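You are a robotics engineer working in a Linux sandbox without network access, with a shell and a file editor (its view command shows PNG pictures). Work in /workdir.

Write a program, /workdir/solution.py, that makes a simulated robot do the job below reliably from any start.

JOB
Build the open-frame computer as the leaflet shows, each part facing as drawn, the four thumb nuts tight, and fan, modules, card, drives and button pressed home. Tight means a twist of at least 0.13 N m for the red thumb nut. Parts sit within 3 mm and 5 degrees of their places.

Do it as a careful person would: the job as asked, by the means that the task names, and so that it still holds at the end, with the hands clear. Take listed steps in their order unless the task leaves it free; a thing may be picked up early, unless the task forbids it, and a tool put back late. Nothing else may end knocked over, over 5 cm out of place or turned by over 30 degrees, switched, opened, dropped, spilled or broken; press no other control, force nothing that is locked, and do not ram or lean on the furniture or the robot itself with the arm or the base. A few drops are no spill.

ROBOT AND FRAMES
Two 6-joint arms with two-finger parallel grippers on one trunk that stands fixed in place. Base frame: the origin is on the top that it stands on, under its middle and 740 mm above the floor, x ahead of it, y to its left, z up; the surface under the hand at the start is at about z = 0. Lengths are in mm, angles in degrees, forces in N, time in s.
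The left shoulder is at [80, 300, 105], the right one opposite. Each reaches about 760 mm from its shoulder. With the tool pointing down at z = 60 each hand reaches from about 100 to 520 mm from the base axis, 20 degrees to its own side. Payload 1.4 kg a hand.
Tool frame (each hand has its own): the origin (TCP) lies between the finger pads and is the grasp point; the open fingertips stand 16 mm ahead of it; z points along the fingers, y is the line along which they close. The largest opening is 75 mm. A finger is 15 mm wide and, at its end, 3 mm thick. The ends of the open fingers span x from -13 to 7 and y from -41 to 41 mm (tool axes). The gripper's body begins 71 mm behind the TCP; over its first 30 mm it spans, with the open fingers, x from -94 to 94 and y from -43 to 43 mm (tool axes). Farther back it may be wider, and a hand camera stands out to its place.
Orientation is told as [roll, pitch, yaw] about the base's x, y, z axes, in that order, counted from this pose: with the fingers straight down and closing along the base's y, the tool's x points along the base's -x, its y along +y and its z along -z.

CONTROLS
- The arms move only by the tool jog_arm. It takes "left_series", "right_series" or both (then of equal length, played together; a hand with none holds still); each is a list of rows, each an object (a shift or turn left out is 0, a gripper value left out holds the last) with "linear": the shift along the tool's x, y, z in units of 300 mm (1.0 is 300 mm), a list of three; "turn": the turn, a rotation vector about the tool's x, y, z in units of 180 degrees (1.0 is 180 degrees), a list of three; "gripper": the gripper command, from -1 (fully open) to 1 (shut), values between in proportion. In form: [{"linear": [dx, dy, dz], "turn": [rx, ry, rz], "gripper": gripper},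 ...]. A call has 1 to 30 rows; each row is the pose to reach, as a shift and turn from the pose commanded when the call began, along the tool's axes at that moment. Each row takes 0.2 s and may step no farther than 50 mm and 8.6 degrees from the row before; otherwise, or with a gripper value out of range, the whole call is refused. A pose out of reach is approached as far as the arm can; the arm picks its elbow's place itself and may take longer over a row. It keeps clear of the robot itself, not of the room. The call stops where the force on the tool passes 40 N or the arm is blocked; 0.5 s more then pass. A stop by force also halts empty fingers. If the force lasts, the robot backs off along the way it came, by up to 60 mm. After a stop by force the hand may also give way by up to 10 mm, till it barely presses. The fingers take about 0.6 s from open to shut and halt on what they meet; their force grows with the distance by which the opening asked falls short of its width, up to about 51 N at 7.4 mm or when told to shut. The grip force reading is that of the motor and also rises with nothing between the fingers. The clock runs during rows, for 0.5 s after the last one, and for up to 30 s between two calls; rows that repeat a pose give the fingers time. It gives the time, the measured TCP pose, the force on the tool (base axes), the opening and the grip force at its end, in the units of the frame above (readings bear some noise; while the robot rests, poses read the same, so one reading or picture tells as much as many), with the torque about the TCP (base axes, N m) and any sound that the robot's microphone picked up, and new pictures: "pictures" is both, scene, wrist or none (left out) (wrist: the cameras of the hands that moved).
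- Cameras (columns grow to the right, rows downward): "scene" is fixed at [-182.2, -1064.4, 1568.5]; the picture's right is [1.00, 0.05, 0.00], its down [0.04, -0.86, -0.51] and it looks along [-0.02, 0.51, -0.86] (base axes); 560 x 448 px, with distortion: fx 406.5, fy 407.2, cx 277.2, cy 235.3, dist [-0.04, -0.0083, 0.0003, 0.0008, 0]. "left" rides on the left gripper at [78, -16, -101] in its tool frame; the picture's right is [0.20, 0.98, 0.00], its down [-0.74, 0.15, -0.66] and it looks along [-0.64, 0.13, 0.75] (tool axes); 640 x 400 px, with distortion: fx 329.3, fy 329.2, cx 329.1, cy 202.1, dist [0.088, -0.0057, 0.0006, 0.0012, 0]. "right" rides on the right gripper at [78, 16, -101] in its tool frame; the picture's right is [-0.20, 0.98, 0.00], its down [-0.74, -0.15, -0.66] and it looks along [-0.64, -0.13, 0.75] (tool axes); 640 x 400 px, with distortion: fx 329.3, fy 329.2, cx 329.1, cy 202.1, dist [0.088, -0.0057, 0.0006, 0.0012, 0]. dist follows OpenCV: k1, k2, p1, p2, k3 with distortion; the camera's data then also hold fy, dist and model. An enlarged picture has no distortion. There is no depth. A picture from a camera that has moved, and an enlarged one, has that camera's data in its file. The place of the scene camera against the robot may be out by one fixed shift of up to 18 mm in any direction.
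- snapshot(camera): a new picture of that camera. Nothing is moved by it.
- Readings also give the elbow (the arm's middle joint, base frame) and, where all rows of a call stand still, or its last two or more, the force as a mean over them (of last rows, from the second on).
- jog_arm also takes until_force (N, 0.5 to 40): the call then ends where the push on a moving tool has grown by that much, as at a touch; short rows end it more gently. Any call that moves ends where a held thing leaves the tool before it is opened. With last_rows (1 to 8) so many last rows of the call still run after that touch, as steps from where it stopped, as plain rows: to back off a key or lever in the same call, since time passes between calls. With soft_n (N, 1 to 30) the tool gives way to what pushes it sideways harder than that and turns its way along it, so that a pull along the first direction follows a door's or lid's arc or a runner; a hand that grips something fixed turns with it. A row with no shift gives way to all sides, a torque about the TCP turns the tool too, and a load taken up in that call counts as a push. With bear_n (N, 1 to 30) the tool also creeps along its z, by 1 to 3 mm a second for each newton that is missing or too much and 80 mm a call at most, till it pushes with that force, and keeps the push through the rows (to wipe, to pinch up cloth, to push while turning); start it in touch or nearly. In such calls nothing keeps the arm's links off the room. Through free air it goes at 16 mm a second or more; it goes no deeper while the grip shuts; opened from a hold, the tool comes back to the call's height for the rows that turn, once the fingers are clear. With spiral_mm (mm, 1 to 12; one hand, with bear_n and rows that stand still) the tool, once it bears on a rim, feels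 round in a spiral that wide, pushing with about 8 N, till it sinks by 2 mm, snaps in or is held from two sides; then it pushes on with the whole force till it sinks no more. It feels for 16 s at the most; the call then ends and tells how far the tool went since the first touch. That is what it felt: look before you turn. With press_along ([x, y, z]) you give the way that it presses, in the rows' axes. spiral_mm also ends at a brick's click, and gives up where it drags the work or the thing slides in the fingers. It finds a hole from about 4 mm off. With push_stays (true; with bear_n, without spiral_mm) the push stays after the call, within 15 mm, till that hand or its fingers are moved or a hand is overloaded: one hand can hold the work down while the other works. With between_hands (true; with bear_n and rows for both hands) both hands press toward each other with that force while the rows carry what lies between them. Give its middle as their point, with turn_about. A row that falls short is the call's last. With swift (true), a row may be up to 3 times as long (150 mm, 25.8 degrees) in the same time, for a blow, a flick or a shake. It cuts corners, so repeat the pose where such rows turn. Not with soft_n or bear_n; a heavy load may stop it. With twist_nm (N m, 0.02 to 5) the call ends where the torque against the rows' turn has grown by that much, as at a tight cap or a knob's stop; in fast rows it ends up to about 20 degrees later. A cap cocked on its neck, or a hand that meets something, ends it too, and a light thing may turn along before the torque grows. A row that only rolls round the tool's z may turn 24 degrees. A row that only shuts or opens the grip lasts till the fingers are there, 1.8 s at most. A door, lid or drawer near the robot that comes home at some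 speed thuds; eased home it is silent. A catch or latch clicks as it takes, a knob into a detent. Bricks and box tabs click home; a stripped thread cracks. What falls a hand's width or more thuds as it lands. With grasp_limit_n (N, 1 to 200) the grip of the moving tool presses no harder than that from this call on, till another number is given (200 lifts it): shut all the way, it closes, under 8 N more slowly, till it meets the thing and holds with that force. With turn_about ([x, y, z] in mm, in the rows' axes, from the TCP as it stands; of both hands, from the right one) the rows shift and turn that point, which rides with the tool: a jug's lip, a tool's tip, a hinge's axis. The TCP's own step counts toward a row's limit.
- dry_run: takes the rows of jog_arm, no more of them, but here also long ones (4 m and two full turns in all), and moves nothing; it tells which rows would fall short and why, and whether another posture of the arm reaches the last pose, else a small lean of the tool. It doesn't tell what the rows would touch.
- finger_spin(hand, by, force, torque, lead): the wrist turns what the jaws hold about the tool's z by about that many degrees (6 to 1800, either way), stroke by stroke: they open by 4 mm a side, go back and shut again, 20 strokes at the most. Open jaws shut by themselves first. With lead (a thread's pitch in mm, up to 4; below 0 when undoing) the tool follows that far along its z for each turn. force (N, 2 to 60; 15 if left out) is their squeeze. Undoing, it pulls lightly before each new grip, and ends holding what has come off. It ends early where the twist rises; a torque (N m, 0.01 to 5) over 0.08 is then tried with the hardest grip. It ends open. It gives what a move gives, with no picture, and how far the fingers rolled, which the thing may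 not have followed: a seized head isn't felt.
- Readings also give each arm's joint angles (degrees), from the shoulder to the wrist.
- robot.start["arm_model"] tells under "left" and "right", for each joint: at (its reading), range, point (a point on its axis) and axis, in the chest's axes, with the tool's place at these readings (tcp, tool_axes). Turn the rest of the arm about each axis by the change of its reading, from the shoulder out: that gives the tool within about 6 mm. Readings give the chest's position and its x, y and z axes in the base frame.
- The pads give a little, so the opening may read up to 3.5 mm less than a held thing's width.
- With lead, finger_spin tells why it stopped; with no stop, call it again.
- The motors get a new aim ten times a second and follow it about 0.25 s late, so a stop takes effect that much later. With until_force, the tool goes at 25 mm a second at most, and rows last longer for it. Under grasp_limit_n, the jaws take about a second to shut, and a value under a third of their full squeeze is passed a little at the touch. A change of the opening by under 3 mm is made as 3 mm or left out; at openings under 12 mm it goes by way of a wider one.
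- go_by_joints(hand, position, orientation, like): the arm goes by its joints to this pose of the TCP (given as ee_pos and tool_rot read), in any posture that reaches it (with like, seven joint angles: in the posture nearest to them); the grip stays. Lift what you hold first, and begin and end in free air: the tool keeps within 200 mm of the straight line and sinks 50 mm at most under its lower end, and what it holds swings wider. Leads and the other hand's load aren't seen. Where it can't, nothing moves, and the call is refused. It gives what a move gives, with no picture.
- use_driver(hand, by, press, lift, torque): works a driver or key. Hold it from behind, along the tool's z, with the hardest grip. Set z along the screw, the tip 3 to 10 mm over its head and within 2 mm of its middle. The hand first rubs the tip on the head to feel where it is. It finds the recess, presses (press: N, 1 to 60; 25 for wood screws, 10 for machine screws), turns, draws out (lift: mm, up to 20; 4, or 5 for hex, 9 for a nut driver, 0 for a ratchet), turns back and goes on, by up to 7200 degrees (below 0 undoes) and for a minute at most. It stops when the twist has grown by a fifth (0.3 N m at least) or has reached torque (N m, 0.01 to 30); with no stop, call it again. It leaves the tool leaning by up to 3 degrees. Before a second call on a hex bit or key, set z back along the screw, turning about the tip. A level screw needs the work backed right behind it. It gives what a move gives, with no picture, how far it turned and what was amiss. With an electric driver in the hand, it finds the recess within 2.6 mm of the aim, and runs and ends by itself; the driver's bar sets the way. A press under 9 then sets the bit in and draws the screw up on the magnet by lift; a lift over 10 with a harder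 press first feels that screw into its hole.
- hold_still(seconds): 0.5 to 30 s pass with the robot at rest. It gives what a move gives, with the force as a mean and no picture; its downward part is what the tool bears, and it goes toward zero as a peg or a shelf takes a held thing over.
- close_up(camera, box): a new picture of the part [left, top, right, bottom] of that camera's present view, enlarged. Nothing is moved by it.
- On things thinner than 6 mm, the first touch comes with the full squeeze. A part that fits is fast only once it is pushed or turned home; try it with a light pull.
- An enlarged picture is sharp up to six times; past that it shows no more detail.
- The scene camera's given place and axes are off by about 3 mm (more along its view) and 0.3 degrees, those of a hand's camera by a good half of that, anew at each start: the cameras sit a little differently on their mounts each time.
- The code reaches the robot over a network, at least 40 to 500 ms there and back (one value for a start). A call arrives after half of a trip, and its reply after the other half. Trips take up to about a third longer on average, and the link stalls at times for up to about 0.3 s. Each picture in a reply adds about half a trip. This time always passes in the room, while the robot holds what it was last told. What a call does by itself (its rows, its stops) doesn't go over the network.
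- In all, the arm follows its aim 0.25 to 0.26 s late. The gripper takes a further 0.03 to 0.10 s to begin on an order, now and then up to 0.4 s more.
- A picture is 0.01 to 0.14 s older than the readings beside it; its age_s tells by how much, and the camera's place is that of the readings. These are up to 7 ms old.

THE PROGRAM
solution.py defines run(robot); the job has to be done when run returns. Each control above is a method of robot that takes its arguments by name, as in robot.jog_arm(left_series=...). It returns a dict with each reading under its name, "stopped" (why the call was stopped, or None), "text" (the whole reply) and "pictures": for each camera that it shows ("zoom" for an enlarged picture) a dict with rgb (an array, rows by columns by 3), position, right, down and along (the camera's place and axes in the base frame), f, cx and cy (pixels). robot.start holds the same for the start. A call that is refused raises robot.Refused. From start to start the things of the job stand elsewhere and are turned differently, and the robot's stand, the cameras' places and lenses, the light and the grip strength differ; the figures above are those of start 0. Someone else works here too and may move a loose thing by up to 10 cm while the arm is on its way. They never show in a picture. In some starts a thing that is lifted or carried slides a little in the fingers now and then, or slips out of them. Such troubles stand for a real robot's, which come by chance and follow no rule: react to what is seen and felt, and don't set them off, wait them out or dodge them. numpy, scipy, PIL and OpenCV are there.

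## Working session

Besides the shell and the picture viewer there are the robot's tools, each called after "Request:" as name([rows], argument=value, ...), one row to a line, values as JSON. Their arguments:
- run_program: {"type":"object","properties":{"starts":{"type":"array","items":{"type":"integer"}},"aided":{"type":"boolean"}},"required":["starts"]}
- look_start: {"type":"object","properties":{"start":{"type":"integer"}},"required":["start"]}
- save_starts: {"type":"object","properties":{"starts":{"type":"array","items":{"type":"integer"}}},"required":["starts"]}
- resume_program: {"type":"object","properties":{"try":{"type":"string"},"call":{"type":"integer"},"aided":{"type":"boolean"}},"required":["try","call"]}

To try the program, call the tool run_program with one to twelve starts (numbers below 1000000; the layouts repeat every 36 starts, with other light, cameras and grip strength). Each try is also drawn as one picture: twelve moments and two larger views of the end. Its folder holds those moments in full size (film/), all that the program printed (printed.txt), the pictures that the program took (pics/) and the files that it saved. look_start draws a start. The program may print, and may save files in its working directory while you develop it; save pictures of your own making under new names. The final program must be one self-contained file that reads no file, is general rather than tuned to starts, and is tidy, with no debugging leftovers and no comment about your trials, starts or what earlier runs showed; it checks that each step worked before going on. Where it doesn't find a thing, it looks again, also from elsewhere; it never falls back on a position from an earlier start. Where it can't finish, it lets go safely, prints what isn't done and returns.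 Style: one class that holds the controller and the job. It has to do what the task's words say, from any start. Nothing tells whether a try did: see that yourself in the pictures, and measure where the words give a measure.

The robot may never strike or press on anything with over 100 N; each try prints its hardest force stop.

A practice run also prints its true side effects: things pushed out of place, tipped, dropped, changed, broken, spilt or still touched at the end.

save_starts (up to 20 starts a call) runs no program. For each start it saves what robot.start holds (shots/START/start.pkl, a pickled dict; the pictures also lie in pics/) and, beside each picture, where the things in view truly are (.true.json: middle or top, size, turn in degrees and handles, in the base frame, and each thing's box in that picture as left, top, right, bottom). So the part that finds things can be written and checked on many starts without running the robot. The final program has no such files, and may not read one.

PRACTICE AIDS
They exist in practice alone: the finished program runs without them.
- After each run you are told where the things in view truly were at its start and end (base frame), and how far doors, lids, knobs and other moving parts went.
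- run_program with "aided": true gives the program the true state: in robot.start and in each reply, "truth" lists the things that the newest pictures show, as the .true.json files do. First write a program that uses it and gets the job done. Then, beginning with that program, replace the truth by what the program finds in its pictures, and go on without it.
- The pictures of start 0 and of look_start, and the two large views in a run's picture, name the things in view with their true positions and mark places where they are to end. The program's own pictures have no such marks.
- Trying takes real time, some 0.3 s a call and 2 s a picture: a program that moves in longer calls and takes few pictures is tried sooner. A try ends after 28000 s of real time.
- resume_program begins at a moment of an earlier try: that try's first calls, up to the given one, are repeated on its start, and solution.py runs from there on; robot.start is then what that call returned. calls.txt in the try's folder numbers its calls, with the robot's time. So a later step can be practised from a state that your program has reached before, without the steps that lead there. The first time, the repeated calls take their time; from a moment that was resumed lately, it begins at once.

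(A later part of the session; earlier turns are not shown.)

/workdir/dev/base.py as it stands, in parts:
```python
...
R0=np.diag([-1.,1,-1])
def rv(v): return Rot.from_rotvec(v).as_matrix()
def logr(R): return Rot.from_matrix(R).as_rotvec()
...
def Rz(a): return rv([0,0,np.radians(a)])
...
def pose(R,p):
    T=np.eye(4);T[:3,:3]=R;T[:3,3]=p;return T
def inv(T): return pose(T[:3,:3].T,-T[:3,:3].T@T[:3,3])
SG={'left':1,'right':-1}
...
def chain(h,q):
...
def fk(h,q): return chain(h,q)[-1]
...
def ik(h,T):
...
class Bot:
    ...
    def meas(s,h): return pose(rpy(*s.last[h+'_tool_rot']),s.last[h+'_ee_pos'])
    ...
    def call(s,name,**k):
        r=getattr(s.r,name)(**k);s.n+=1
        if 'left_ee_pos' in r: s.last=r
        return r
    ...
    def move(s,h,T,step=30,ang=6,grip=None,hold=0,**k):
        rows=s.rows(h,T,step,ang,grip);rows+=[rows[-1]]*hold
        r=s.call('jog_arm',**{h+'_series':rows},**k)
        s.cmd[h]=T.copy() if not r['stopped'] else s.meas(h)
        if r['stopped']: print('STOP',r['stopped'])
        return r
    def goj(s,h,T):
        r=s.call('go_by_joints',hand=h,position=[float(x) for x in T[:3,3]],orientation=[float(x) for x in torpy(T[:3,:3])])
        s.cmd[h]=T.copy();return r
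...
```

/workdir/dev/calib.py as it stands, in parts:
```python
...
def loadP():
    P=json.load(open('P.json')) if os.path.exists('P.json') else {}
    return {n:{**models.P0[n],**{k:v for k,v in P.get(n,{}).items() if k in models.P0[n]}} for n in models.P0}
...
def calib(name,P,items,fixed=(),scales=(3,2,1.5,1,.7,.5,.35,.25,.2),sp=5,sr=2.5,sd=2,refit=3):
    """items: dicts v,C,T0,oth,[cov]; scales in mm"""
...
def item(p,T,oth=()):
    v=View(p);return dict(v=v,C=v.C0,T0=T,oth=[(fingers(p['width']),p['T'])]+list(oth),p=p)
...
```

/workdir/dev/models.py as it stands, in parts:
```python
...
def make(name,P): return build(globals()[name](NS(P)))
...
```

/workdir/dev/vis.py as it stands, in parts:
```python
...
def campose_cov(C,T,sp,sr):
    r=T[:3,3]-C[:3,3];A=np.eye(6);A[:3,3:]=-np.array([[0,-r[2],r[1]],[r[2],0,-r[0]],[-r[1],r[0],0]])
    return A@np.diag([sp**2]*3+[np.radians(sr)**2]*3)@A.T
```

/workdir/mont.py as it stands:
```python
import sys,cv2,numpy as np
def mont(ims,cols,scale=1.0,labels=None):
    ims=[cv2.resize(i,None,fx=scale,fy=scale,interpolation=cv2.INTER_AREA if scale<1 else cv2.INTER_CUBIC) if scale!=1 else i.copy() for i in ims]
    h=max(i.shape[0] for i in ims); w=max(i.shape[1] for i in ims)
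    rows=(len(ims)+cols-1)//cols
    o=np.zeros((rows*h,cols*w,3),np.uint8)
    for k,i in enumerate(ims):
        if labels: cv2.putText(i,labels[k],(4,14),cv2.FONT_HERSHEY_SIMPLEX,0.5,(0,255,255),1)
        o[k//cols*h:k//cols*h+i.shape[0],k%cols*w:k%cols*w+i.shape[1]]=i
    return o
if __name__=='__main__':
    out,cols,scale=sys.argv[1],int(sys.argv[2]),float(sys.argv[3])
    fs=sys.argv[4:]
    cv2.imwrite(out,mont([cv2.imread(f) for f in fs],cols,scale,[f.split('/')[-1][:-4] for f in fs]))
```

Request:
run_program(starts=[0,36,26], aided=true)

```text
start 0: the program ran to its end; ended at 128 s after 140 calls; force stops 0; side effects: none; picture: runs/007_start0/film.png
truly, at the start (base frame, mm): open frame middle [342.0, -252.0, 23.0], turned -88.0 degrees; green motherboard middle [292.0, 39.0, 36.0], turned -90.0 degrees; white spacer middle [194.0, -620.0, 8.0], turned -143.0 degrees; cpu chip middle [336.0, -502.0, 16.0], turned -59.0 degrees; heat sink middle [328.0, -620.0, 18.0], turned -84.0 degrees; red thumb nut middle [473.0, -615.0, 10.0], turned -132.0 degrees; red thumb nut middle [432.0, -557.0, 10.0], turned -86.0 degrees; heat sink fan middle [91.0, 90.0, 8.0], turned 33.0 degrees; ram module middle [528.0, 7.0, 21.0], turned -65.0 degrees; ram module middle [562.0, 24.0, 21.0], turned -65.0 degrees; graphics card middle [185.0, -756.0, 42.0], turned -68.0 degrees; solid-state drive middle [425.0, 202.0, 54.0], turned -104.0 degrees; solid-state drive middle [435.0, 241.0, 54.0], turned -104.0 degrees; start button middle [134.0, -496.0, 12.0], turned -113.0 degrees; drive stand middle [430.0, 222.0, 11.0], turned -104.0 degrees; card stand middle [189.0, -757.0, 8.0], turned -68.0 degrees
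truly, at the end (base frame, mm): open frame middle [342.0, -252.0, 23.0], turned -88.0 degrees; green motherboard middle [292.0, 39.0, 36.0], turned -90.0 degrees; white spacer middle [458.0, -500.0, 8.0], turned 143.0 degrees; white spacer middle [296.0, -745.0, 8.0], turned -104.0 degrees; cpu chip middle [336.0, -502.0, 16.0], turned -59.0 degrees; heat sink middle [328.0, -620.0, 18.0], turned -84.0 degrees; red thumb nut middle [473.0, -615.0, 10.0], turned -132.0 degrees; red thumb nut middle [432.0, -557.0, 10.0], turned -86.0 degrees; heat sink fan middle [91.0, 90.0, 8.0], turned 33.0 degrees; ram module middle [528.0, 7.0, 21.0], turned -65.0 degrees; ram module middle [562.0, 24.0, 21.0], turned -65.0 degrees; graphics card middle [185.0, -756.0, 42.0], turned -68.0 degrees; solid-state drive middle [425.0, 202.0, 54.0], turned -104.0 degrees; solid-state drive middle [435.0, 241.0, 54.0], turned -104.0 degrees; start button middle [134.0, -496.0, 12.0], turned -113.0 degrees; chip stand middle [336.0, -502.0, 7.0], turned -59.0 degrees

start 36: the program ran to its end; ended at 130 s after 140 calls; force stops 0; side effects: none; picture: runs/007_start36/film.png
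truly, at the start (base frame, mm): open frame middle [342.0, -252.0, 23.0], turned -88.0 degrees; green motherboard middle [292.0, 39.0, 36.0], turned -90.0 degrees; white spacer middle [194.0, -620.0, 8.0], turned -143.0 degrees; cpu chip middle [336.0, -502.0, 16.0], turned -59.0 degrees; heat sink middle [328.0, -620.0, 18.0], turned -84.0 degrees; red thumb nut middle [473.0, -615.0, 10.0], turned -132.0 degrees; red thumb nut middle [432.0, -557.0, 10.0], turned -86.0 degrees; ram module middle [528.0, 7.0, 21.0], turned -65.0 degrees; ram module middle [562.0, 24.0, 21.0], turned -65.0 degrees; graphics card middle [185.0, -756.0, 42.0], turned -68.0 degrees; solid-state drive middle [425.0, 202.0, 54.0], turned -104.0 degrees; solid-state drive middle [435.0, 241.0, 54.0], turned -104.0 degrees; start button middle [134.0, -496.0, 12.0], turned -113.0 degrees; drive stand middle [430.0, 222.0, 11.0], turned -104.0 degrees; card stand middle [189.0, -757.0, 8.0], turned -68.0 degrees; chip stand middle [336.0, -502.0, 7.0], turned -59.0 degrees
truly, at the end (base frame, mm): open frame middle [342.0, -252.0, 23.0], turned -88.0 degrees; green motherboard middle [292.0, 39.0, 36.0], turned -90.0 degrees; white spacer middle [458.0, -500.0, 8.0], turned 143.0 degrees; white spacer middle [296.0, -745.0, 8.0], turned -104.0 degrees; cpu chip middle [336.0, -502.0, 16.0], turned -59.0 degrees; heat sink middle [328.0, -620.0, 18.0], turned -84.0 degrees; red thumb nut middle [473.0, -615.0, 10.0], turned -132.0 degrees; red thumb nut middle [432.0, -557.0, 10.0], turned -86.0 degrees; heat sink fan middle [91.0, 90.0, 8.0], turned 33.0 degrees; ram module middle [528.0, 7.0, 21.0], turned -65.0 degrees; ram module middle [562.0, 24.0, 21.0], turned -65.0 degrees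; graphics card middle [185.0, -756.0, 42.0], turned -68.0 degrees; solid-state drive middle [425.0, 202.0, 54.0], turned -104.0 degrees; solid-state drive middle [435.0, 241.0, 54.0], turned -104.0 degrees; start button middle [134.0, -496.0, 12.0], turned -113.0 degrees; chip stand middle [336.0, -502.0, 7.0], turned -59.0 degrees

start 26: the program ran to its end; ended at 168 s after 140 calls; force stops 0; side effects: none; picture: runs/007_start26/film.png
truly, at the start (base frame, mm): open frame middle [278.0, -251.0, 23.0], turned -87.0 degrees; green motherboard middle [268.0, 50.0, 36.0], turned -95.0 degrees; white spacer middle [287.0, -567.0, 8.0], turned -20.0 degrees; white spacer middle [185.0, -572.0, 8.0], turned 97.0 degrees; white spacer middle [212.0, -652.0, 8.0], turned 33.0 degrees; cpu chip middle [373.0, -505.0, 16.0], turned -84.0 degrees; heat sink middle [76.0, -458.0, 18.0], turned 1.0 degrees; red thumb nut middle [467.0, -262.0, 10.0], turned 179.0 degrees; red thumb nut middle [310.0, -528.0, 10.0], turned -22.0 degrees; red thumb nut middle [450.0, -537.0, 10.0], turned 28.0 degrees; heat sink fan middle [281.0, 225.0, 8.0], turned -174.0 degrees; ram module middle [478.0, 11.0, 21.0], turned -73.0 degrees; ram module middle [514.0, 22.0, 21.0], turned -73.0 degrees; graphics card middle [391.0, -739.0, 42.0], turned -101.0 degrees; solid-state drive middle [399.0, 239.0, 54.0], turned -62.0 degrees; solid-state drive middle [381.0, 275.0, 54.0], turned -62.0 degrees
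truly, at the end (base frame, mm): open frame middle [278.0, -251.0, 23.0], turned -87.0 degrees; green motherboard middle [268.0, 50.0, 36.0], turned -95.0 degrees; white spacer middle [212.0, -652.0, 8.0], turned 33.0 degrees; cpu chip middle [373.0, -505.0, 16.0], turned -84.0 degrees; heat sink middle [76.0, -458.0, 18.0], turned 1.0 degrees; red thumb nut middle [450.0, -537.0, 10.0], turned 28.0 degrees; heat sink fan middle [281.0, 225.0, 8.0], turned -174.0 degrees; ram module middle [478.0, 11.0, 21.0], turned -73.0 degrees; ram module middle [514.0, 22.0, 21.0], turned -73.0 degrees; graphics card middle [391.0, -739.0, 42.0], turned -101.0 degrees; solid-state drive middle [399.0, 239.0, 54.0], turned -62.0 degrees; solid-state drive middle [381.0, 275.0, 54.0], turned -62.0 degrees; chip stand middle [373.0, -505.0, 7.0], turned -84.0 degrees; card stand middle [393.0, -741.0, 8.0], turned -101.0 degrees; drive stand middle [390.0, 257.0, 11.0], turned -62.0 degrees; computer leaflet middle [633.0, -318.0, 133.0], turned -91.0 degrees
```

```bash
cd /workdir/dev; cat > t3.py <<'E'
from calib import *
P=loadP();m=make('board',P['board'])
for st,T in((0,pose(Rz(-90),[292,39,21.6])),(36,pose(Rz(-90),[292,39,21.6])),(26,pose(Rz(-95),[268,50,21.6]))):
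    L=pickle.load(open(f'../runs/007_start{st}/log.pkl','rb'));out=[]
    for p in L:
        a=item(p,T);r=fit(a['v'],a['C'],m,T,campose_cov(a['C'],T,6,3),a['oth'],3000)
        out.append(dict(h=p['cam'],tag=p['tag'],q=p['q'],Tm=p['T'],cmd=p['cmd'],C0=a['C'],M=inv(a['C'])@r['T'],score=r['score'],B=T,force=p['force'],torque=p['torque']))
    pickle.dump(out,open(f'/tmp/kin{st}.pkl','wb'))
E
export OMP_NUM_THREADS=1 OPENBLAS_NUM_THREADS=1; time python3 t3.py; cat > t4.py <<'E'
from base import *
for st in(0,):
  for o in pickle.load(open(f'/tmp/kin{st}.pkl','rb')):
    C=o['B']@inv(o['M']);T=C@inv(o['C0'])@o['Tm'];h=o['h'];qm=ik(h,o['Tm'])[0];q=ik(h,T)[0]
    print(h[0],o['tag'],round(o['score'],2),qm.round(0),'true-read',(q-qm).round(1),'read-cmd',(qm-ik(h,o['cmd'])[0]).round(1),(T[:3,3]-o['Tm'][:3,3]).round(0))
E
python3 t4.py
```

```text
l a 0.61 [-44.  22. -13.  75. -18.  15.] true-read [-1.5 -1.7  2.6 -4.   0.3 -1.3] read-cmd [-0.1 -0.8  0.7 -0.4  1.  -1.1] [ -3. -10.  -2.]
l a 0.64 [-42.  -4.  19.  57.  -5.  35.] true-read [-2.3 -1.7  1.4 -2.1  0.6 -2.1] read-cmd [-0.5  0.3 -0.9  2.4 -1.7 -2. ] [ -6. -10.   3.]
l a 0.73 [-48. -25.  31.  57.   5. -48.] true-read [-2.5 -1.5  0.8 -1.5  1.2 -1.5] read-cmd [ 0.8  0.3 -1.1 -0.8 -1.7  5. ] [-5. -7.  4.]
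l a 0.69 [-39.   8.  -5.  76.  -1.  24.] true-read [-1.8 -1.7  2.1 -3.3  0.7 -2.6] read-cmd [-0.2 -0.6  1.4 -2.1  1.3 -4.6] [ -2. -10.  -0.]
l a 0.61 [-39.  24. -11.  78.  -4.   6.] true-read [-1.  -1.7  2.9 -3.8  0.2 -0.5] read-cmd [ 0.6 -0.4  1.9 -0.6  1.1  3.4] [-1. -6. -4.]
l a 0.69 [-45.   1.   9.  64.  -4.  -4.] true-read [-1.7 -1.4  1.2 -2.3  0.5 -1.3] read-cmd [ 0.4 -0.1 -1.4  2.6 -1.2  1.4] [-4. -8.  2.]
l a 0.49 [-70.  -1.   7.  71.  14.  91.] true-read [-2.6 -0.7  1.3 -2.5  0.1 -3.7] read-cmd [ 0.2 -0.6  1.2 -1.2 -1.7 -4.4] [-12. -10.  -1.]
l h 0.51 [-69.  -1.   5.  73.  17.  97.] true-read [-2.5 -1.   1.5 -2.3  0.4 -2.5] read-cmd [ 0.7 -0.8 -0.9  1.3  1.1  1.3] [-10.  -9.  -0.]
l h 0.49 [-70.   0.   7.  71.  15.  94.] true-read [-2.9 -0.6  1.3 -2.4  0.2 -2.8] read-cmd [-0.6  0.7  1.4 -1.2 -1.2 -1.3] [-13. -11.  -1.]
l w 0.5 [-70.   0.   7.  71.  15.  95.] true-read [-2.9 -0.5  1.1 -2.3  0.3 -2.6] read-cmd [-0.5  0.5  1.4 -1.  -1.  -0.6] [-13. -11.  -1.]
l a 0.7 [-42.   1.  19.  59.  -1. -45.] true-read [-1.5 -1.5  1.6 -2.5  0.7 -0. ] read-cmd [-0.4  1.1 -0.8  1.1  1.3  4.3] [-2. -6. -0.]
l a 0.74 [-50.  -6.  13.  68.  -1. -60.] true-read [-1.8 -1.3  1.3 -2.8  0.5 -1.3] read-cmd [ 0.1  0.2  0.7 -2.7 -0.2  2.2] [-3. -9.  1.]
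l a 0.69 [-41.   9.   8.  64.  -7. -22.] true-read [-1.4 -1.6  2.1 -3.   0.6 -2. ] read-cmd [-0.3 -0.2  1.   1.4  1.8 -4.2] [-3. -7. -1.]
l a 0.72 [-39.  21.  -6.  77. -28.  74.] true-read [-1.6 -2.3  3.  -4.6  0.2 -2.3] read-cmd [-0.6 -1.   1.1 -1.3  2.  -4.9] [ -3. -10.  -1.]
l a 0.64 [-44.  25. -11.  77.  -2. -17.] true-read [-0.9 -1.4  2.2 -3.3 -0.3 -0.1] read-cmd [ 0.5 -1.2  1.2  0.1 -2.   4.6] [-2. -8. -3.]
l a 0.7 [-49.  -6.  25.  52.  -1.  -2.] true-read [-2.  -1.2  1.1 -2.1  1.  -1.9] read-cmd [ 0.3  0.4 -1.1  2.8 -0.3 -2. ] [-4. -9.  2.]
l a 0.71 [-47. -38.  47.  48.  -2. -81.] true-read [-3.2 -2.3  1.  -1.3  1.7 -1.2] read-cmd [-0.4  0.3 -1.1  1.   0.3  4.8] [-7. -5.  4.]
l h 0.69 [-46. -38.  47.  49.  -1. -84.] true-read [-2.9 -2.3  1.  -1.1  1.9 -1.9] read-cmd [ 0.2 -0.1 -1.   1.6  1.8  1.1] [-5. -4.  4.]
l h 0.72 [-47. -38.  49.  46.  -4. -87.] true-read [-3.4 -2.2  1.  -1.4  1.6 -2.4] read-cmd [-0.9 -0.2  1.1 -1.1 -1.1 -1.7] [-7. -6.  5.]
l w 0.73 [-47. -38.  49.  47.  -3. -86.] true-read [-3.3 -2.2  1.  -1.3  1.6 -2.2] read-cmd [-0.8 -0.2  0.9 -0.5 -0.5 -1. ] [-7. -6.  5.]
l a 0.73 [-55.   7.  -2.  73.  -1. 105.] true-read [-1.9 -1.5  1.9 -3.1  0.1 -2.8] read-cmd [ 0.5 -0.8  1.1 -1.3 -0.9 -3.9] [-8. -9.  2.]
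l a 0.72 [-65.   6.  11.  67.  12.   7.] true-read [-2.2  0.1  0.2 -1.9  0.3 -1.6] read-cmd [ 0.5  1.4 -1.   1.2 -1.6  4.5] [ -7. -12.  -2.]
l a 0.63 [-41.   7.  11.  61.  -9. -68.] true-read [-1.1 -1.8  2.2 -3.1  0.6 -0.2] read-cmd [-0.2 -0.9 -0.7  0.9  2.6  4.7] [-2. -5.  0.]
l a 0.71 [-60.  -2.  14.  65.   3.  84.] true-read [-2.5 -1.   1.3 -2.6  0.4 -3. ] read-cmd [ 0.5  0.8 -0.6 -1.  -1.1 -4. ] [ -9. -11.   1.]
l a 0.69 [-41.  -7.  25.  50.  -3. -70.] true-read [-1.5 -1.7  1.5 -2.2  0.8 -0.1] read-cmd [-0.4  0.9 -0.7  1.1  1.   4.3] [-4. -5.  2.]
l a 0.72 [-59.   6.   9.  56.  13.  -2.] true-read [-1.9 -0.3  0.5 -2.   0.6 -2.9] read-cmd [ 0.1 -0.9  1.3 -1.5 -1.8 -4.8] [ -6. -13.   1.]
l a 0.6 [-50.   5.   3.  71.   2.  50.] true-read [-2.4 -1.2  1.5 -3.   0.8 -2.8] read-cmd [-0.4  0.9  1.1 -1.8  2.  -4.5] [ -6. -12.   0.]
l h 0.6 [-50.   3.   2.  74.   1.  56.] true-read [-2.1 -1.5  1.6 -2.7  0.6 -2. ] read-cmd [ 0.5 -0.9 -0.2  1.   1.   1.1] [ -5. -10.   1.]
l h 0.58 [-51.   5.   3.  72.  -2.  53.] true-read [-2.4 -1.3  1.7 -3.1  0.2 -2.4] read-cmd [-0.5  0.9  0.6 -1.  -1.2 -1.2] [ -8. -13.  -1.]
l w 0.59 [-51.   4.   3.  72.  -1.  54.] true-read [-2.4 -1.4  1.7 -2.9  0.3 -2.1] read-cmd [-0.5  0.7  0.6 -0.7 -0.7 -0.6] [ -7. -12.   0.]
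l a 0.62 [-39.  -4.   8.  74.  -3. -97.] true-read [-1.6 -2.4  2.5 -2.8  0.5 -0.6] read-cmd [-0.5  0.8 -0.8 -0.7  1.   4.2] [-6. -5.  1.]
r a 0.63 [ 54.  -3.  22.  45.   6. -96.] true-read [ 1.4  0.1  0.5 -1.8 -0.8 -0.7] read-cmd [-0.2 -0.6 -0.9  1.2 -0.2  2.3] [-2.  9.  1.]
r a 0.57 [ 47.  15.  -7.  75.  15. -22.] true-read [ 1.3 -1.1  2.2 -3.5 -0.5 -1.9] read-cmd [ 0.5 -1.1  1.5 -2.5 -1.5 -4.6] [ 0.  7. -4.]
r a 0.77 [54. 14. -3. 69. -7. 53.] true-read [ 1.1 -0.8  2.1 -2.5 -0.1 -2.4] read-cmd [-0.4  0.3 -0.8  1.2  2.  -4.8] [-4.  3. -4.]
r a 0.64 [41.  9. -3. 78. 12. 20.] true-read [ 1.2 -1.2  2.1 -3.1 -1.2  0. ] read-cmd [ 0.2  0.8  0.6 -1.4 -3.1  4.2] [ 0.  4. -4.]
r a 0.72 [61. 13. -3. 68. -2. 93.] true-read [ 1.7 -0.6  1.9 -2.5 -0.7 -1.9] read-cmd [-0.2 -0.9 -0.   1.2  1.8 -4.9] [-8.  4. -5.]
r a 0.68 [37. -2.  9. 65. 18. 51.] true-read [ 1.3 -1.5  2.  -2.7 -1.  -0.4] read-cmd [ 0.3 -0.1 -1.2  1.  -3.   4.7] [-2.  3. -2.]
r a 0.62 [ 67.   6.  12.  60. -13. -32.] true-read [ 1.4  0.   1.2 -2.4 -0.2 -0.1] read-cmd [-0.1 -0.9 -0.6  0.7  2.7  4.8] [-4.  8. -5.]
r h 0.6 [ 68.   6.  11.  60. -14. -36.] true-read [ 1.5  0.1  1.  -2.2 -0.5 -0.9] read-cmd [ 0.3 -0.6 -0.9  1.   1.6  1.2] [-4.  8. -4.]
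r h 0.58 [ 67.   8.  13.  58. -17. -39.] true-read [ 1.1  0.4  0.9 -2.2 -0.7 -1.4] read-cmd [-0.4  1.2  1.  -1.  -1.1 -1.4] [-1.  8. -4.]
r w 0.59 [ 67.   8.  13.  59. -16. -38.] true-read [ 1.1  0.2  0.8 -2.  -0.6 -1.1] read-cmd [-0.4  1.   0.8 -0.4 -0.6 -0.7] [-1.  7. -3.]
r a 0.63 [ 54.  18.  -4.  63.  -4. -72.] true-read [ 1.  -0.1  1.1 -2.6 -0.8 -0.2] read-cmd [ 0.  -0.9  1.4 -1.6 -2.   4.2] [ 0.  8. -2.]
r a 0.62 [38. 14. -4. 71. 17. 84.] true-read [ 1.6 -1.6  2.7 -3.3 -0.9 -1.7] read-cmd [ 0.6  1.4 -1.  -0.8 -1.5 -4. ] [-6.  5. -4.]
r a 0.73 [ 55.   7.  14.  47. -12.  68.] true-read [ 1.4 -0.5  1.7 -1.9 -0.2 -1.1] read-cmd [-0.1  1.6 -0.8  3.6  4.5  2.9] [-7.  4. -5.]
r a 0.76 [ 59.  21. -15.  67.  -5.  78.] true-read [ 1.3 -0.8  2.2 -3.5 -1.2 -1.4] read-cmd [-0.4 -1.1  1.3 -2.8 -1.2 -1.8] [-3.  7. -4.]
r a 0.65 [ 56.  23. -15.  72.  17. -51.] true-read [ 1.4 -0.5  1.8 -3.2 -0.7 -0.2] read-cmd [ 0.6 -1.2  0.3 -0.8 -1.6  4.4] [-3.  9. -4.]
r a 0.6 [ 55.  22.  -7.  64.  14. -35.] true-read [ 1.4 -0.1  1.6 -2.5 -0.6 -1.8] read-cmd [ 0.5  2.  -0.7  2.2  1.1 -3.5] [-3.  7. -6.]
r a 0.54 [ 79.  20.   2.  69. -15. -88.] true-read [ 1.6  1.   0.5 -2.1  0.1  0.1] read-cmd [ 0.2  1.7 -1.  -0.9  3.1  4.7] [-9. 10. -8.]
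r h 0.52 [ 79.  17.   2.  71. -17. -91.] true-read [ 1.6  0.8  0.5 -2.  -0.2 -0.4] read-cmd [ 0.5 -0.8 -1.1  1.4  1.4  1.4] [-8. 10. -7.]
r h 0.53 [ 78.  19.   5.  69. -19. -94.] true-read [ 1.3  1.   0.6 -2.5 -0.6 -0.8] read-cmd [-0.2  1.1  1.3 -0.9 -1.3 -1.3] [-5. 10. -8.]
r w 0.52 [ 78.  19.   4.  70. -19. -93.] true-read [ 1.3  0.9  0.7 -2.4 -0.4 -0.6] read-cmd [-0.1  1.   1.  -0.4 -0.8 -0.4] [-5.  9. -8.]
r a 0.73 [ 51.  41. -37.  73.   7. -37.] true-read [ 0.6 -1.   3.  -3.8 -0.8 -2.3] read-cmd [-0.5 -1.2  1.2 -1.2 -2.4 -3.8] [ 3.  6. -4.]
r a 0.58 [ 60.   9.  -9.  73.  -6. -78.] true-read [ 1.4 -0.   0.7 -2.  -0.2 -0.3] read-cmd [-0.2 -0.9 -1.4 -0.1  2.   4.1] [-4. 11. -1.]
r a 0.58 [ 61.  24. -10.  74.  -1. -35.] true-read [ 1.  -0.2  1.7 -2.9 -0.7 -2. ] read-cmd [-0.6 -0.6  1.5 -0.8 -1.1 -4.5] [ 0.  7. -6.]
r a 0.67 [60. 10. -7. 74.  4. -3.] true-read [ 1.6 -0.8  1.9 -2.9 -0.8 -1.7] read-cmd [ 0.6 -0.1 -1.6  0.9 -1.2 -3.9] [-3.  7. -4.]
r a 0.53 [ 76.  10.  -8.  76. -22. -93.] true-read [ 1.7  0.4  1.  -1.9 -0.4  0.7] read-cmd [-0.4 -1.   1.1 -0.7  2.3  4.6] [-8.  9. -5.]
r a 0.76 [51. 12. -2. 63. -3. 57.] true-read [ 1.5 -1.1  2.2 -2.7 -1.  -1.9] read-cmd [ 0.3 -0.6 -1.1  1.1 -1.2 -4.3] [-4.  4. -3.]
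r a 0.63 [ 62.  10.  -0.  66.  -3. -86.] true-read [ 1.3  0.2  0.8 -2.2 -0.5 -0.4] read-cmd [-0.5  1.3 -0.9 -0.8 -0.1  4.3] [-3. 10. -3.]
r h 0.64 [ 63.   8.  -0.  68.  -1. -88.] true-read [ 1.8 -0.   1.  -2.2 -0.4 -0.5] read-cmd [ 0.3 -0.6 -0.8  1.1  1.4  1.5] [-6. 11. -3.]
r h 0.64 [ 62.  10.   3.  66.  -4. -91.] true-read [ 1.3  0.4  0.9 -2.3 -0.7 -1.1] read-cmd [-0.3  0.9  1.8 -1.4 -1.1 -1.5] [-2. 10. -4.]
r w 0.64 [ 62.   9.   2.  66.  -3. -90.] true-read [ 1.4  0.2  0.9 -2.2 -0.6 -0.9] read-cmd [-0.3  0.6  1.6 -0.9 -0.6 -0.5] [-3. 10. -3.]
r a 0.64 [ 57.  13.   3.  62.   3. -69.] true-read [ 1.4 -0.1  1.  -2.2 -0.8 -1.6] read-cmd [ 0.2 -0.7 -0.8  1.5 -1.5 -3.4] [-2.  9. -2.]
real	1m35.922s
user	1m30.718s
sys	0m6.249s
```

```bash
cd /workdir/dev; cat > t5.py <<'E'
from base import *
from scipy.optimize import least_squares
def grav(h,q):
    ch=chain(h,q);ms=[0.1,1.5,1.0,0.47,0.4,0.37,0.4];cs=[[0,0,0],[0,0,130],[120,0,55],[60,0,30],[30,0,0],[80,0,20],[-20,0,-90]]
    ax=[2,1,1,1,2,0];t=[]
    for j in range(6):
        a=ch[j][:3,ax[j]];t.append(sum(np.cross((ch[k]@np.r_[cs[k],1])[:3]-ch[j][:3,3],[0,0,-9.81e-3*ms[k]])@a for k in range(j,7)))
    return np.array(t)
def run(st,feats,show=False):
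    D=[o for o in pickle.load(open(f'/tmp/kin{st}.pkl','rb')) if o['score']>.45]
    for o in D:
        o['qm']=ik(o['h'],o['Tm'])[0];qc=ik(o['h'],o['cmd'])[0];o['e']=qc-o['qm'];o['g']=grav(o['h'],o['qm']);o['X']=inv(o['Tm'])@o['C0']
    nf=6*len(feats)
    def res(x,raw=False):
        r=[];B=nudge(D[0]['B'],np.r_[x[:3],0,0,np.radians(x[3])])
        for o in D:
            p=dict(zip(feats,x[4+nf*(o['h']=='right'):][:nf].reshape(-1,6)));z=np.zeros(6)
            q=o['qm']+p.get('off',z)+p.get('grav',z)*o['g']+p.get('e',z)*o['e']+p.get('sgn',z)*np.tanh(o['e']/.3)+p.get('lin',z)*o['qm']/57+p.get('sg',z)*np.tanh(o['g']/.05)
            T=fk(o['h'],q)
            if 'tool' in p: T=T@pose(rv(np.radians(p['tool'][3:])),p['tool'][:3])
            if 'world' in p: T=pose(rv(np.radians(p['world'][3:]))@T[:3,:3],T[:3,3]+p['world'][:3])
            if 'base' in p: b=pose(np.eye(3),[60,300*SG[o['h']],0]);T=b@pose(rv(np.radians(p['base'][3:])),p['base'][:3])@inv(b)@T
            Tt=B@inv(o['M'])@inv(o['X']);r.append(np.r_[Tt[:3,3]-T[:3,3],np.degrees(logr(Tt[:3,:3]@T[:3,:3].T))])
        r=np.array(r)
        if raw: return r
        return np.r_[(r/[.5,.5,.5,.15,.15,.15]).ravel(),x[:4]/.3,x[4:]/4]
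    s=least_squares(res,np.zeros(4+2*nf),loss='soft_l1',max_nfev=12);r=res(s.x,True)
    print(st,feats,'rms',np.sqrt((r**2).mean(0)),'B',s.x[:4])
    if show:
        for k in range(2):
            for f,v in zip(feats,s.x[4+nf*k:][:nf].reshape(-1,6)): print('   ',k,f,v)
    return D,r
def nudge(T,d): return pose(rv(d[3:])@T[:3,:3],T[:3,3]+d[:3])
if __name__=='__main__':
    run(0,['off']);run(0,['tool']);run(0,['off','tool'],1);run(0,['off','tool','sgn'],1);run(0,['off','tool','e']);run(0,['off','tool','sgn','grav'],1);run(0,['off','tool','sgn','grav','lin','world'],1)
E
time python3 t5.py
```

```text
0 ['off'] rms [1.91 1.41 1.21 0.29 0.36 0.66] B [11.08 -0.89  0.1  -0.12]
0 ['tool'] rms [3.45 5.5  1.9  1.35 1.21 0.93] B [ 7.8   2.68 -6.96 -0.1 ]
0 ['off', 'tool'] rms [1.44 0.9  1.17 0.25 0.36 0.66] B [10.99 -1.39 -1.14 -0.4 ]
    0 off [-0.27  0.2   0.76 -3.38 -0.23  0.24]
    0 tool [-2.55  0.14 -1.89 -0.17 -0.11  0.13]
    1 off [-0.19  0.54  0.42 -2.37 -0.35 -1.69]
    1 tool [ 0.06 -1.58  1.55 -0.09 -0.08 -0.47]
0 ['off', 'tool', 'sgn'] rms [0.93 0.6  1.08 0.21 0.18 0.38] B [11.21 -1.2  -0.55 -0.49]
    0 off [-0.15  0.17  0.62 -3.24 -0.22  0.25]
    0 tool [-2.56 -0.15 -1.8  -0.11 -0.07  0.33]
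    0 sgn [-0.24 -0.04 -0.03 -0.12 -0.22 -0.46]
    1 off [-0.17  0.67  0.32 -2.42 -0.37 -1.53]
    1 tool [-0.06 -1.32  0.77 -0.19 -0.13 -0.51]
    1 sgn [-0.23 -0.15 -0.04 -0.2  -0.3  -0.56]
0 ['off', 'tool', 'e'] rms [1.88 1.36 1.54 0.34 0.28 0.22] B [ 1.43 -0.09  1.19 -0.22]
0 ['off', 'tool', 'sgn', 'grav'] rms [0.93 0.85 1.23 0.32 0.19 0.41] B [ 5.43 -0.53  1.13 -0.53]
    0 off [-1.02 -1.63  0.64 -2.86 -0.01 -0.04]
    0 tool [-2.29  0.13 -0.54 -0.13 -0.02 -0.15]
    0 sgn [-0.23 -0.07 -0.04 -0.14 -0.2  -0.43]
    0 grav [0.   0.13 0.05 0.4  1.79 0.12]
    1 off [ 0.73 -0.13  0.35 -2.12 -0.6  -1.16]
    1 tool [-0.12 -1.51  0.26 -0.21 -0.15 -0.  ]
    1 sgn [-0.23 -0.16 -0.04 -0.19 -0.29 -0.55]
    1 grav [-0.    0.04  0.05 -0.14  0.63  0.03]
0 ['off', 'tool', 'sgn', 'grav', 'lin', 'world'] rms [2.25 1.65 1.29 0.23 0.47 0.47] B [ 0.24  0.04  0.22 -0.39]
    0 off [-0.73 -0.16  0.01 -0.47 -0.3  -0.19]
    0 tool [-0.06 -0.03  0.08 -0.11 -0.26 -0.16]
    0 sgn [-0.14 -0.04 -0.04 -0.16 -0.16 -0.24]
    0 grav [-0.    0.01 -0.   -0.24  0.02  0.  ]
    0 lin [ 0.68  0.13 -0.05 -0.56 -0.02 -0.32]
    0 world [-0.18 -0.05 -0.11 -0.45 -0.62  0.25]
    1 off [ 0.51  0.06 -0.   -0.44 -0.03 -0.34]
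    1 tool [-0.01 -0.11  0.09  0.1  -0.09 -0.26]
    1 sgn [-0.16 -0.16 -0.04 -0.22 -0.24 -0.33]
    1 grav [-0.    0.08 -0.01 -0.12  0.02  0.  ]
    1 lin [ 0.55 -0.02  0.07 -0.54 -0.02 -0.05]
    1 world [-0.06  0.02 -0.11  0.28 -0.56  0.16]
real	0m47.520s
user	0m52.357s
sys	0m0.129s
```

```bash
cd /workdir/dev; cat > t5.py <<'E'
from base import *
AX=[2,1,1,1,2,0]
def grav(h,q):
    ch=chain(h,q);ms=[0.1,1.5,1.0,0.47,0.4,0.37,0.4];cs=[[0,0,0],[0,0,130],[120,0,55],[60,0,30],[30,0,0],[80,0,20],[-20,0,-90]]
    t=[]
    for j in range(6):
        a=ch[j][:3,AX[j]];t.append(sum(np.cross((ch[k]@np.r_[cs[k],1])[:3]-ch[j][:3,3],[0,0,-9.81e-3*ms[k]])@a for k in range(j,7)))
    return np.array(t)
def tw(a,o,p): return np.r_[np.cross(a,p-o)*np.pi/180,a]
def nudge(T,d): return pose(rv(d[3:])@T[:3,:3],T[:3,3]+d[:3])
def run(st,feats,show=False):
    D=[o for o in pickle.load(open(f'/tmp/kin{st}.pkl','rb')) if o['score']>.45]
    for o in D:
        o['qm']=ik(o['h'],o['Tm'])[0];qc=ik(o['h'],o['cmd'])[0];o['e']=qc-o['qm'];o['g']=grav(o['h'],o['qm']);o['X']=inv(o['Tm'])@o['C0']
    nf=6*len(feats);x=np.zeros(4+2*nf)
    for it in range(5):
        r=[];A=[];B=nudge(D[0]['B'],np.r_[x[:3],0,0,np.radians(x[3])])
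        for o in D:
            k0=4+nf*(o['h']=='right');p=dict(zip(feats,x[k0:][:nf].reshape(-1,6)))
            F=dict(off=np.ones(6),grav=o['g'],e=o['e'],sgn=np.tanh(o['e']/.3),lin=o['qm']/57,sg=np.tanh(o['g']/.05),sin=np.sin(np.radians(o['qm'])),cos=np.cos(np.radians(o['qm'])))
            q=o['qm']+sum(p[f]*F[f] for f in feats if f in F);ch=chain(o['h'],q);T=ch[-1]
            if 'tool' in p: T=T@pose(rv(np.radians(p['tool'][3:])),p['tool'][:3])
            if 'world' in p: T=pose(rv(np.radians(p['world'][3:]))@T[:3,:3],T[:3,3]+p['world'][:3])
            b=pose(np.eye(3),[60,300*SG[o['h']],0])
            if 'base' in p: T=b@pose(rv(np.radians(p['base'][3:])),p['base'][:3])@inv(b)@T
            if 'plane' in p: T=pose(rv(Rz(q[0])@np.radians(p['plane'][3:]))@T[:3,:3],T[:3,3]+Rz(q[0])@p['plane'][:3])
            P=T[:3,3];J=np.array([tw(ch[j][:3,AX[j]],ch[j][:3,3],P) for j in range(6)]).T;a=np.zeros((6,len(x)))
            for i,f in enumerate(feats):
                if f in F: c=J*F[f]
                elif f=='tool': c=np.kron(np.eye(2),T[:3,:3])
                elif f=='plane': c=np.kron(np.eye(2),Rz(q[0]))
                elif f=='world': c=np.eye(6)
                elif f=='base': c=np.c_[np.eye(6)[:,:3],np.array([tw(v,b[:3,3],P) for v in np.eye(3)]).T]
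                a[:,k0+6*i:k0+6*i+6]=c
            a[:3,:3]=-np.eye(3);a[:,3]=-tw(np.eye(3)[2],B[:3,3],P)
            Tt=B@inv(o['M'])@inv(o['X']);r.append(np.r_[Tt[:3,3]-T[:3,3],np.degrees(logr(Tt[:3,:3]@T[:3,:3].T))]);A.append(a)
        r=np.array(r);w=1/np.array([.5,.5,.5,.15,.15,.15])*np.ones_like(r);w=w/np.sqrt(1+(r*w/3)**2*(it>1))
        pw=np.r_[[3]*4,np.full(2*nf,.15)]
        x+=np.linalg.lstsq(np.r_[(np.array(A)*w[...,None]).reshape(-1,len(x)),np.diag(pw)],np.r_[(r*w).ravel(),-pw*x],rcond=None)[0]
    print(st,feats,'rms',np.sqrt((r**2).mean(0)),'B',x[:4])
    if show:
        for k in range(2):
            for f,v in zip(feats,x[4+nf*k:][:nf].reshape(-1,6)): print('   ',k,f,v)
    return D,r
if __name__=='__main__':
    for st in(0,36,26):
        run(st,['off','base']);run(st,['off','base','tool']);run(st,['off','base','tool','sgn']);run(st,['off','base','tool','e']);run(st,['off','base','tool','e','sgn']);run(st,['off','base','tool','sgn','e','grav'],1);run(st,['off','base','tool','sgn','e','grav','lin','plane','sg'])
E
time python3 t5.py
```

```text
0 ['off', 'base'] rms [1.75 1.43 0.79 0.27 0.32 0.65] B [ 0.04 -0.    0.02 -0.02]
0 ['off', 'base', 'tool'] rms [1.35 0.86 0.58 0.24 0.31 0.65] B [ 0.05  0.    0.01 -0.13]
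0 ['off', 'base', 'tool', 'sgn'] rms [0.73 0.59 0.49 0.2  0.16 0.35] B [ 0.04  0.01  0.01 -0.11]
0 ['off', 'base', 'tool', 'e'] rms [0.47 0.38 0.41 0.14 0.11 0.17] B [ 0.04  0.    0.02 -0.1 ]
0 ['off', 'base', 'tool', 'e', 'sgn'] rms [0.4  0.37 0.36 0.12 0.11 0.17] B [ 0.04  0.    0.02 -0.11]
0 ['off', 'base', 'tool', 'sgn', 'e', 'grav'] rms [0.41 0.35 0.35 0.11 0.1  0.16] B [ 0.04  0.01  0.01 -0.11]
    0 off [ 0.19 -0.75 -0.22 -2.19 -0.63  3.57]
    0 base [-12.33   0.18  -3.74   0.63   0.03   0.19]
    0 tool [-2.55 -2.03 -1.07 -0.17  0.01 -3.09]
    0 sgn [-0.1   0.06  0.05  0.11  0.03  0.09]
    0 e [-0.18 -0.13 -0.1  -0.19 -0.18 -0.2 ]
    0 grav [ 0.    0.04 -0.03  0.12 -0.12  5.94]
    1 off [ 0.11  1.3  -1.34 -1.45  0.66  1.68]
    1 base [-3.75 -2.43 -2.14 -0.02 -1.36  0.11]
    1 tool [ 0.12 -4.09  2.55 -0.06 -0.15 -3.47]
    1 sgn [-0.11 -0.01  0.18  0.15  0.1   0.12]
    1 e [-0.14 -0.07 -0.21 -0.26 -0.22 -0.23]
    1 grav [0.   0.01 0.09 0.2  0.32 3.88]
0 ['off', 'base', 'tool', 'sgn', 'e', 'grav', 'lin', 'plane', 'sg'] rms [0.35 0.28 0.35 0.1  0.1  0.15] B [ 0.04 -0.    0.01 -0.09]
36 ['off', 'base'] rms [1.77 1.27 0.65 0.25 0.37 0.56] B [ 0.04  0.    0.01 -0.05]
36 ['off', 'base', 'tool'] rms [1.25 0.83 0.54 0.23 0.28 0.58] B [ 0.05  0.    0.01 -0.12]
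36 ['off', 'base', 'tool', 'sgn'] rms [0.72 0.59 0.44 0.2  0.17 0.32] B [ 0.05  0.01  0.01 -0.1 ]
36 ['off', 'base', 'tool', 'e'] rms [0.5  0.44 0.38 0.14 0.13 0.16] B [ 0.04  0.    0.01 -0.09]
36 ['off', 'base', 'tool', 'e', 'sgn'] rms [0.42 0.43 0.33 0.13 0.13 0.16] B [ 0.04  0.    0.02 -0.1 ]
36 ['off', 'base', 'tool', 'sgn', 'e', 'grav'] rms [0.46 0.38 0.31 0.11 0.13 0.15] B [ 0.04  0.    0.01 -0.09]
    0 off [ 0.21 -0.69 -1.37 -2.16 -0.64  5.17]
    0 base [-12.57   0.98  -3.2    0.67  -0.02   0.21]
    0 tool [-1.46 -4.21  1.55  0.24 -0.17 -4.83]
    0 sgn [-0.14  0.01  0.13  0.14  0.01  0.07]
    0 e [-0.11 -0.06 -0.16 -0.17 -0.16 -0.18]
    0 grav [ 0.    0.04  0.16  0.05 -0.21  6.47]
    1 off [ 0.05  1.5  -1.12 -1.73  0.64  6.01]
    1 base [-3.62 -1.22 -0.21  0.5  -1.55  0.05]
    1 tool [ 2.02 -6.19 -1.57  0.14 -0.18 -7.95]
    1 sgn [-0.12  0.03  0.12  0.19  0.14  0.13]
    1 e [-0.13 -0.1  -0.16 -0.26 -0.23 -0.2 ]
    1 grav [-0.    0.04  0.11  0.39  0.82 -1.21]
36 ['off', 'base', 'tool', 'sgn', 'e', 'grav', 'lin', 'plane', 'sg'] rms [0.38 0.31 0.27 0.09 0.12 0.14] B [ 0.04 -0.01  0.   -0.08]
26 ['off', 'base'] rms [1.58 1.5  0.55 0.19 0.23 0.37] B [-0.01  0.02 -0.01 -0.13]
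26 ['off', 'base', 'tool'] rms [1.09 0.9  0.51 0.18 0.21 0.37] B [-0.02  0.02  0.01 -0.14]
26 ['off', 'base', 'tool', 'sgn'] rms [0.5  0.55 0.37 0.13 0.16 0.21] B [-0.02  0.02  0.02 -0.13]
26 ['off', 'base', 'tool', 'e'] rms [0.4  0.53 0.33 0.13 0.12 0.11] B [-0.02  0.02  0.02 -0.13]
26 ['off', 'base', 'tool', 'e', 'sgn'] rms [0.38 0.51 0.33 0.13 0.12 0.1 ] B [-0.02  0.02  0.02 -0.13]
26 ['off', 'base', 'tool', 'sgn', 'e', 'grav'] rms [0.39 0.43 0.25 0.12 0.11 0.1 ] B [-0.03  0.01  0.01 -0.12]
    0 off [-0.33  0.03 -0.21  0.02  1.67  3.53]
    0 base [ 3.71 -4.34 -4.04  0.22 -0.88 -0.33]
    0 tool [-1.28  2.71 -3.14 -0.1  -0.11  1.44]
    0 sgn [-0.29 -0.02  0.06  0.02 -0.03  0.06]
    0 e [ 0.15 -0.04 -0.09 -0.11 -0.13 -0.13]
    0 grav [0.   0.05 0.03 0.3  0.05 6.95]
    1 off [-0.27  0.49  3.36  0.33  1.79  1.53]
    1 base [ 7.56 -1.04 -0.93  0.59 -1.21 -0.27]
    1 tool [ 1.05 -0.09 -4.53  0.01 -0.31 -0.71]
    1 sgn [-0.07  0.02 -0.03 -0.03  0.02  0.05]
    1 e [-0.3  -0.07 -0.02 -0.05 -0.15 -0.11]
    1 grav [-0.    0.05 -0.37  0.71  0.83  6.08]
26 ['off', 'base', 'tool', 'sgn', 'e', 'grav', 'lin', 'plane', 'sg'] rms [0.35 0.36 0.24 0.11 0.1  0.09] B [-0.02  0.02  0.   -0.09]
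real	0m9.118s
user	0m16.021s
sys	0m0.137s
```

```bash
cd /workdir
cat > solution.py <<'E'
import sys; sys.path.insert(0,'/workdir/dev')
from base import *
def run(robot):
    b=Bot(robot);rng=np.random.default_rng(1);h='left';out=[]
    T=pose(R0,[360,200,100]);b.goj(h,T);q0=ik(h,T)[0]
    def rec(tag):
        out.append(dict(tag=tag,t=b.last['time'],qc=ik(h,b.cmd[h])[0],qm=ik(h,b.meas(h))[0],qr=b.q(h),F=np.r_[b.last[h+'_force'],b.last[h+'_ft_torque']],T=b.meas(h)))
    def go(dq,tag,hold=0): b.move(h,fk(h,q0+dq),hold=hold,step=45,ang=8);rec(tag)
    s=np.array([1,1,-1,-1,1,1.])
    rec('0')
    for k in range(4): b.call('hold_still',seconds=1+k*2);rec('hold')
    for a in list(np.arange(0,3.01,.2))+list(np.arange(2.8,-3.01,-.2)): go(a*s,'ramp')
    for k in range(4): b.call('hold_still',seconds=1+k*2);rec('hold')
    for a in (0,1,2,3,1,0,-1,-2,-3): 
        go(a*s,'step')
        for k in range(2): b.call('hold_still',seconds=.5);rec('hold')
    for k in range(80): go(rng.uniform(-2,2,6),'rand',hold=k%3)
    pickle.dump(out,open('out.pkl','wb'))
E
```

```text
(no output)
```

Request:
run_program(starts=[21])

```text
start 21: the program ran to its end; ended at 177 s after 162 calls; force stops 0; side effects: none; picture: runs/008_start21/film.png
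truly, at the start (base frame, mm): open frame middle [304.0, 52.0, 23.0], turned -88.0 degrees; green motherboard middle [305.0, 353.0, 36.0], turned -89.0 degrees; white spacer middle [496.0, -165.0, 8.0], turned 57.0 degrees; white spacer middle [415.0, -162.0, 8.0], turned 138.0 degrees; red thumb nut middle [393.0, -204.0, 10.0], turned -73.0 degrees; red thumb nut middle [389.0, -319.0, 10.0], turned -37.0 degrees; heat sink fan middle [272.0, 607.0, 8.0], turned 88.0 degrees; ram module middle [529.0, 335.0, 21.0], turned -121.0 degrees; ram module middle [562.0, 315.0, 21.0], turned -121.0 degrees; graphics card middle [280.0, -466.0, 42.0], turned -117.0 degrees; solid-state drive middle [409.0, 527.0, 54.0], turned -111.0 degrees; solid-state drive middle [423.0, 565.0, 54.0], turned -111.0 degrees; start button middle [483.0, -120.0, 12.0], turned 91.0 degrees; module stand middle [546.0, 325.0, 5.0], turned -121.0 degrees; card stand middle [283.0, -469.0, 8.0], turned -117.0 degrees; drive stand middle [416.0, 546.0, 11.0], turned -111.0 degrees
truly, at the end (base frame, mm): open frame middle [304.0, 52.0, 23.0], turned -88.0 degrees; green motherboard middle [305.0, 353.0, 36.0], turned -89.0 degrees; white spacer middle [496.0, -165.0, 8.0], turned 57.0 degrees; white spacer middle [415.0, -162.0, 8.0], turned 138.0 degrees; red thumb nut middle [393.0, -204.0, 10.0], turned -73.0 degrees; red thumb nut middle [389.0, -319.0, 10.0], turned -37.0 degrees; heat sink fan middle [272.0, 607.0, 8.0], turned 88.0 degrees; ram module middle [529.0, 335.0, 21.0], turned -121.0 degrees; ram module middle [562.0, 315.0, 21.0], turned -121.0 degrees; graphics card middle [280.0, -466.0, 42.0], turned -117.0 degrees; solid-state drive middle [409.0, 527.0, 54.0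], turned -111.0 degrees; solid-state drive middle [423.0, 565.0, 54.0], turned -111.0 degrees; start button middle [483.0, -120.0, 12.0], turned 91.0 degrees; module stand middle [546.0, 325.0, 5.0], turned -121.0 degrees; card stand middle [283.0, -469.0, 8.0], turned -117.0 degrees; computer leaflet middle [632.0, 10.0, 133.0], turned -90.0 degrees
```

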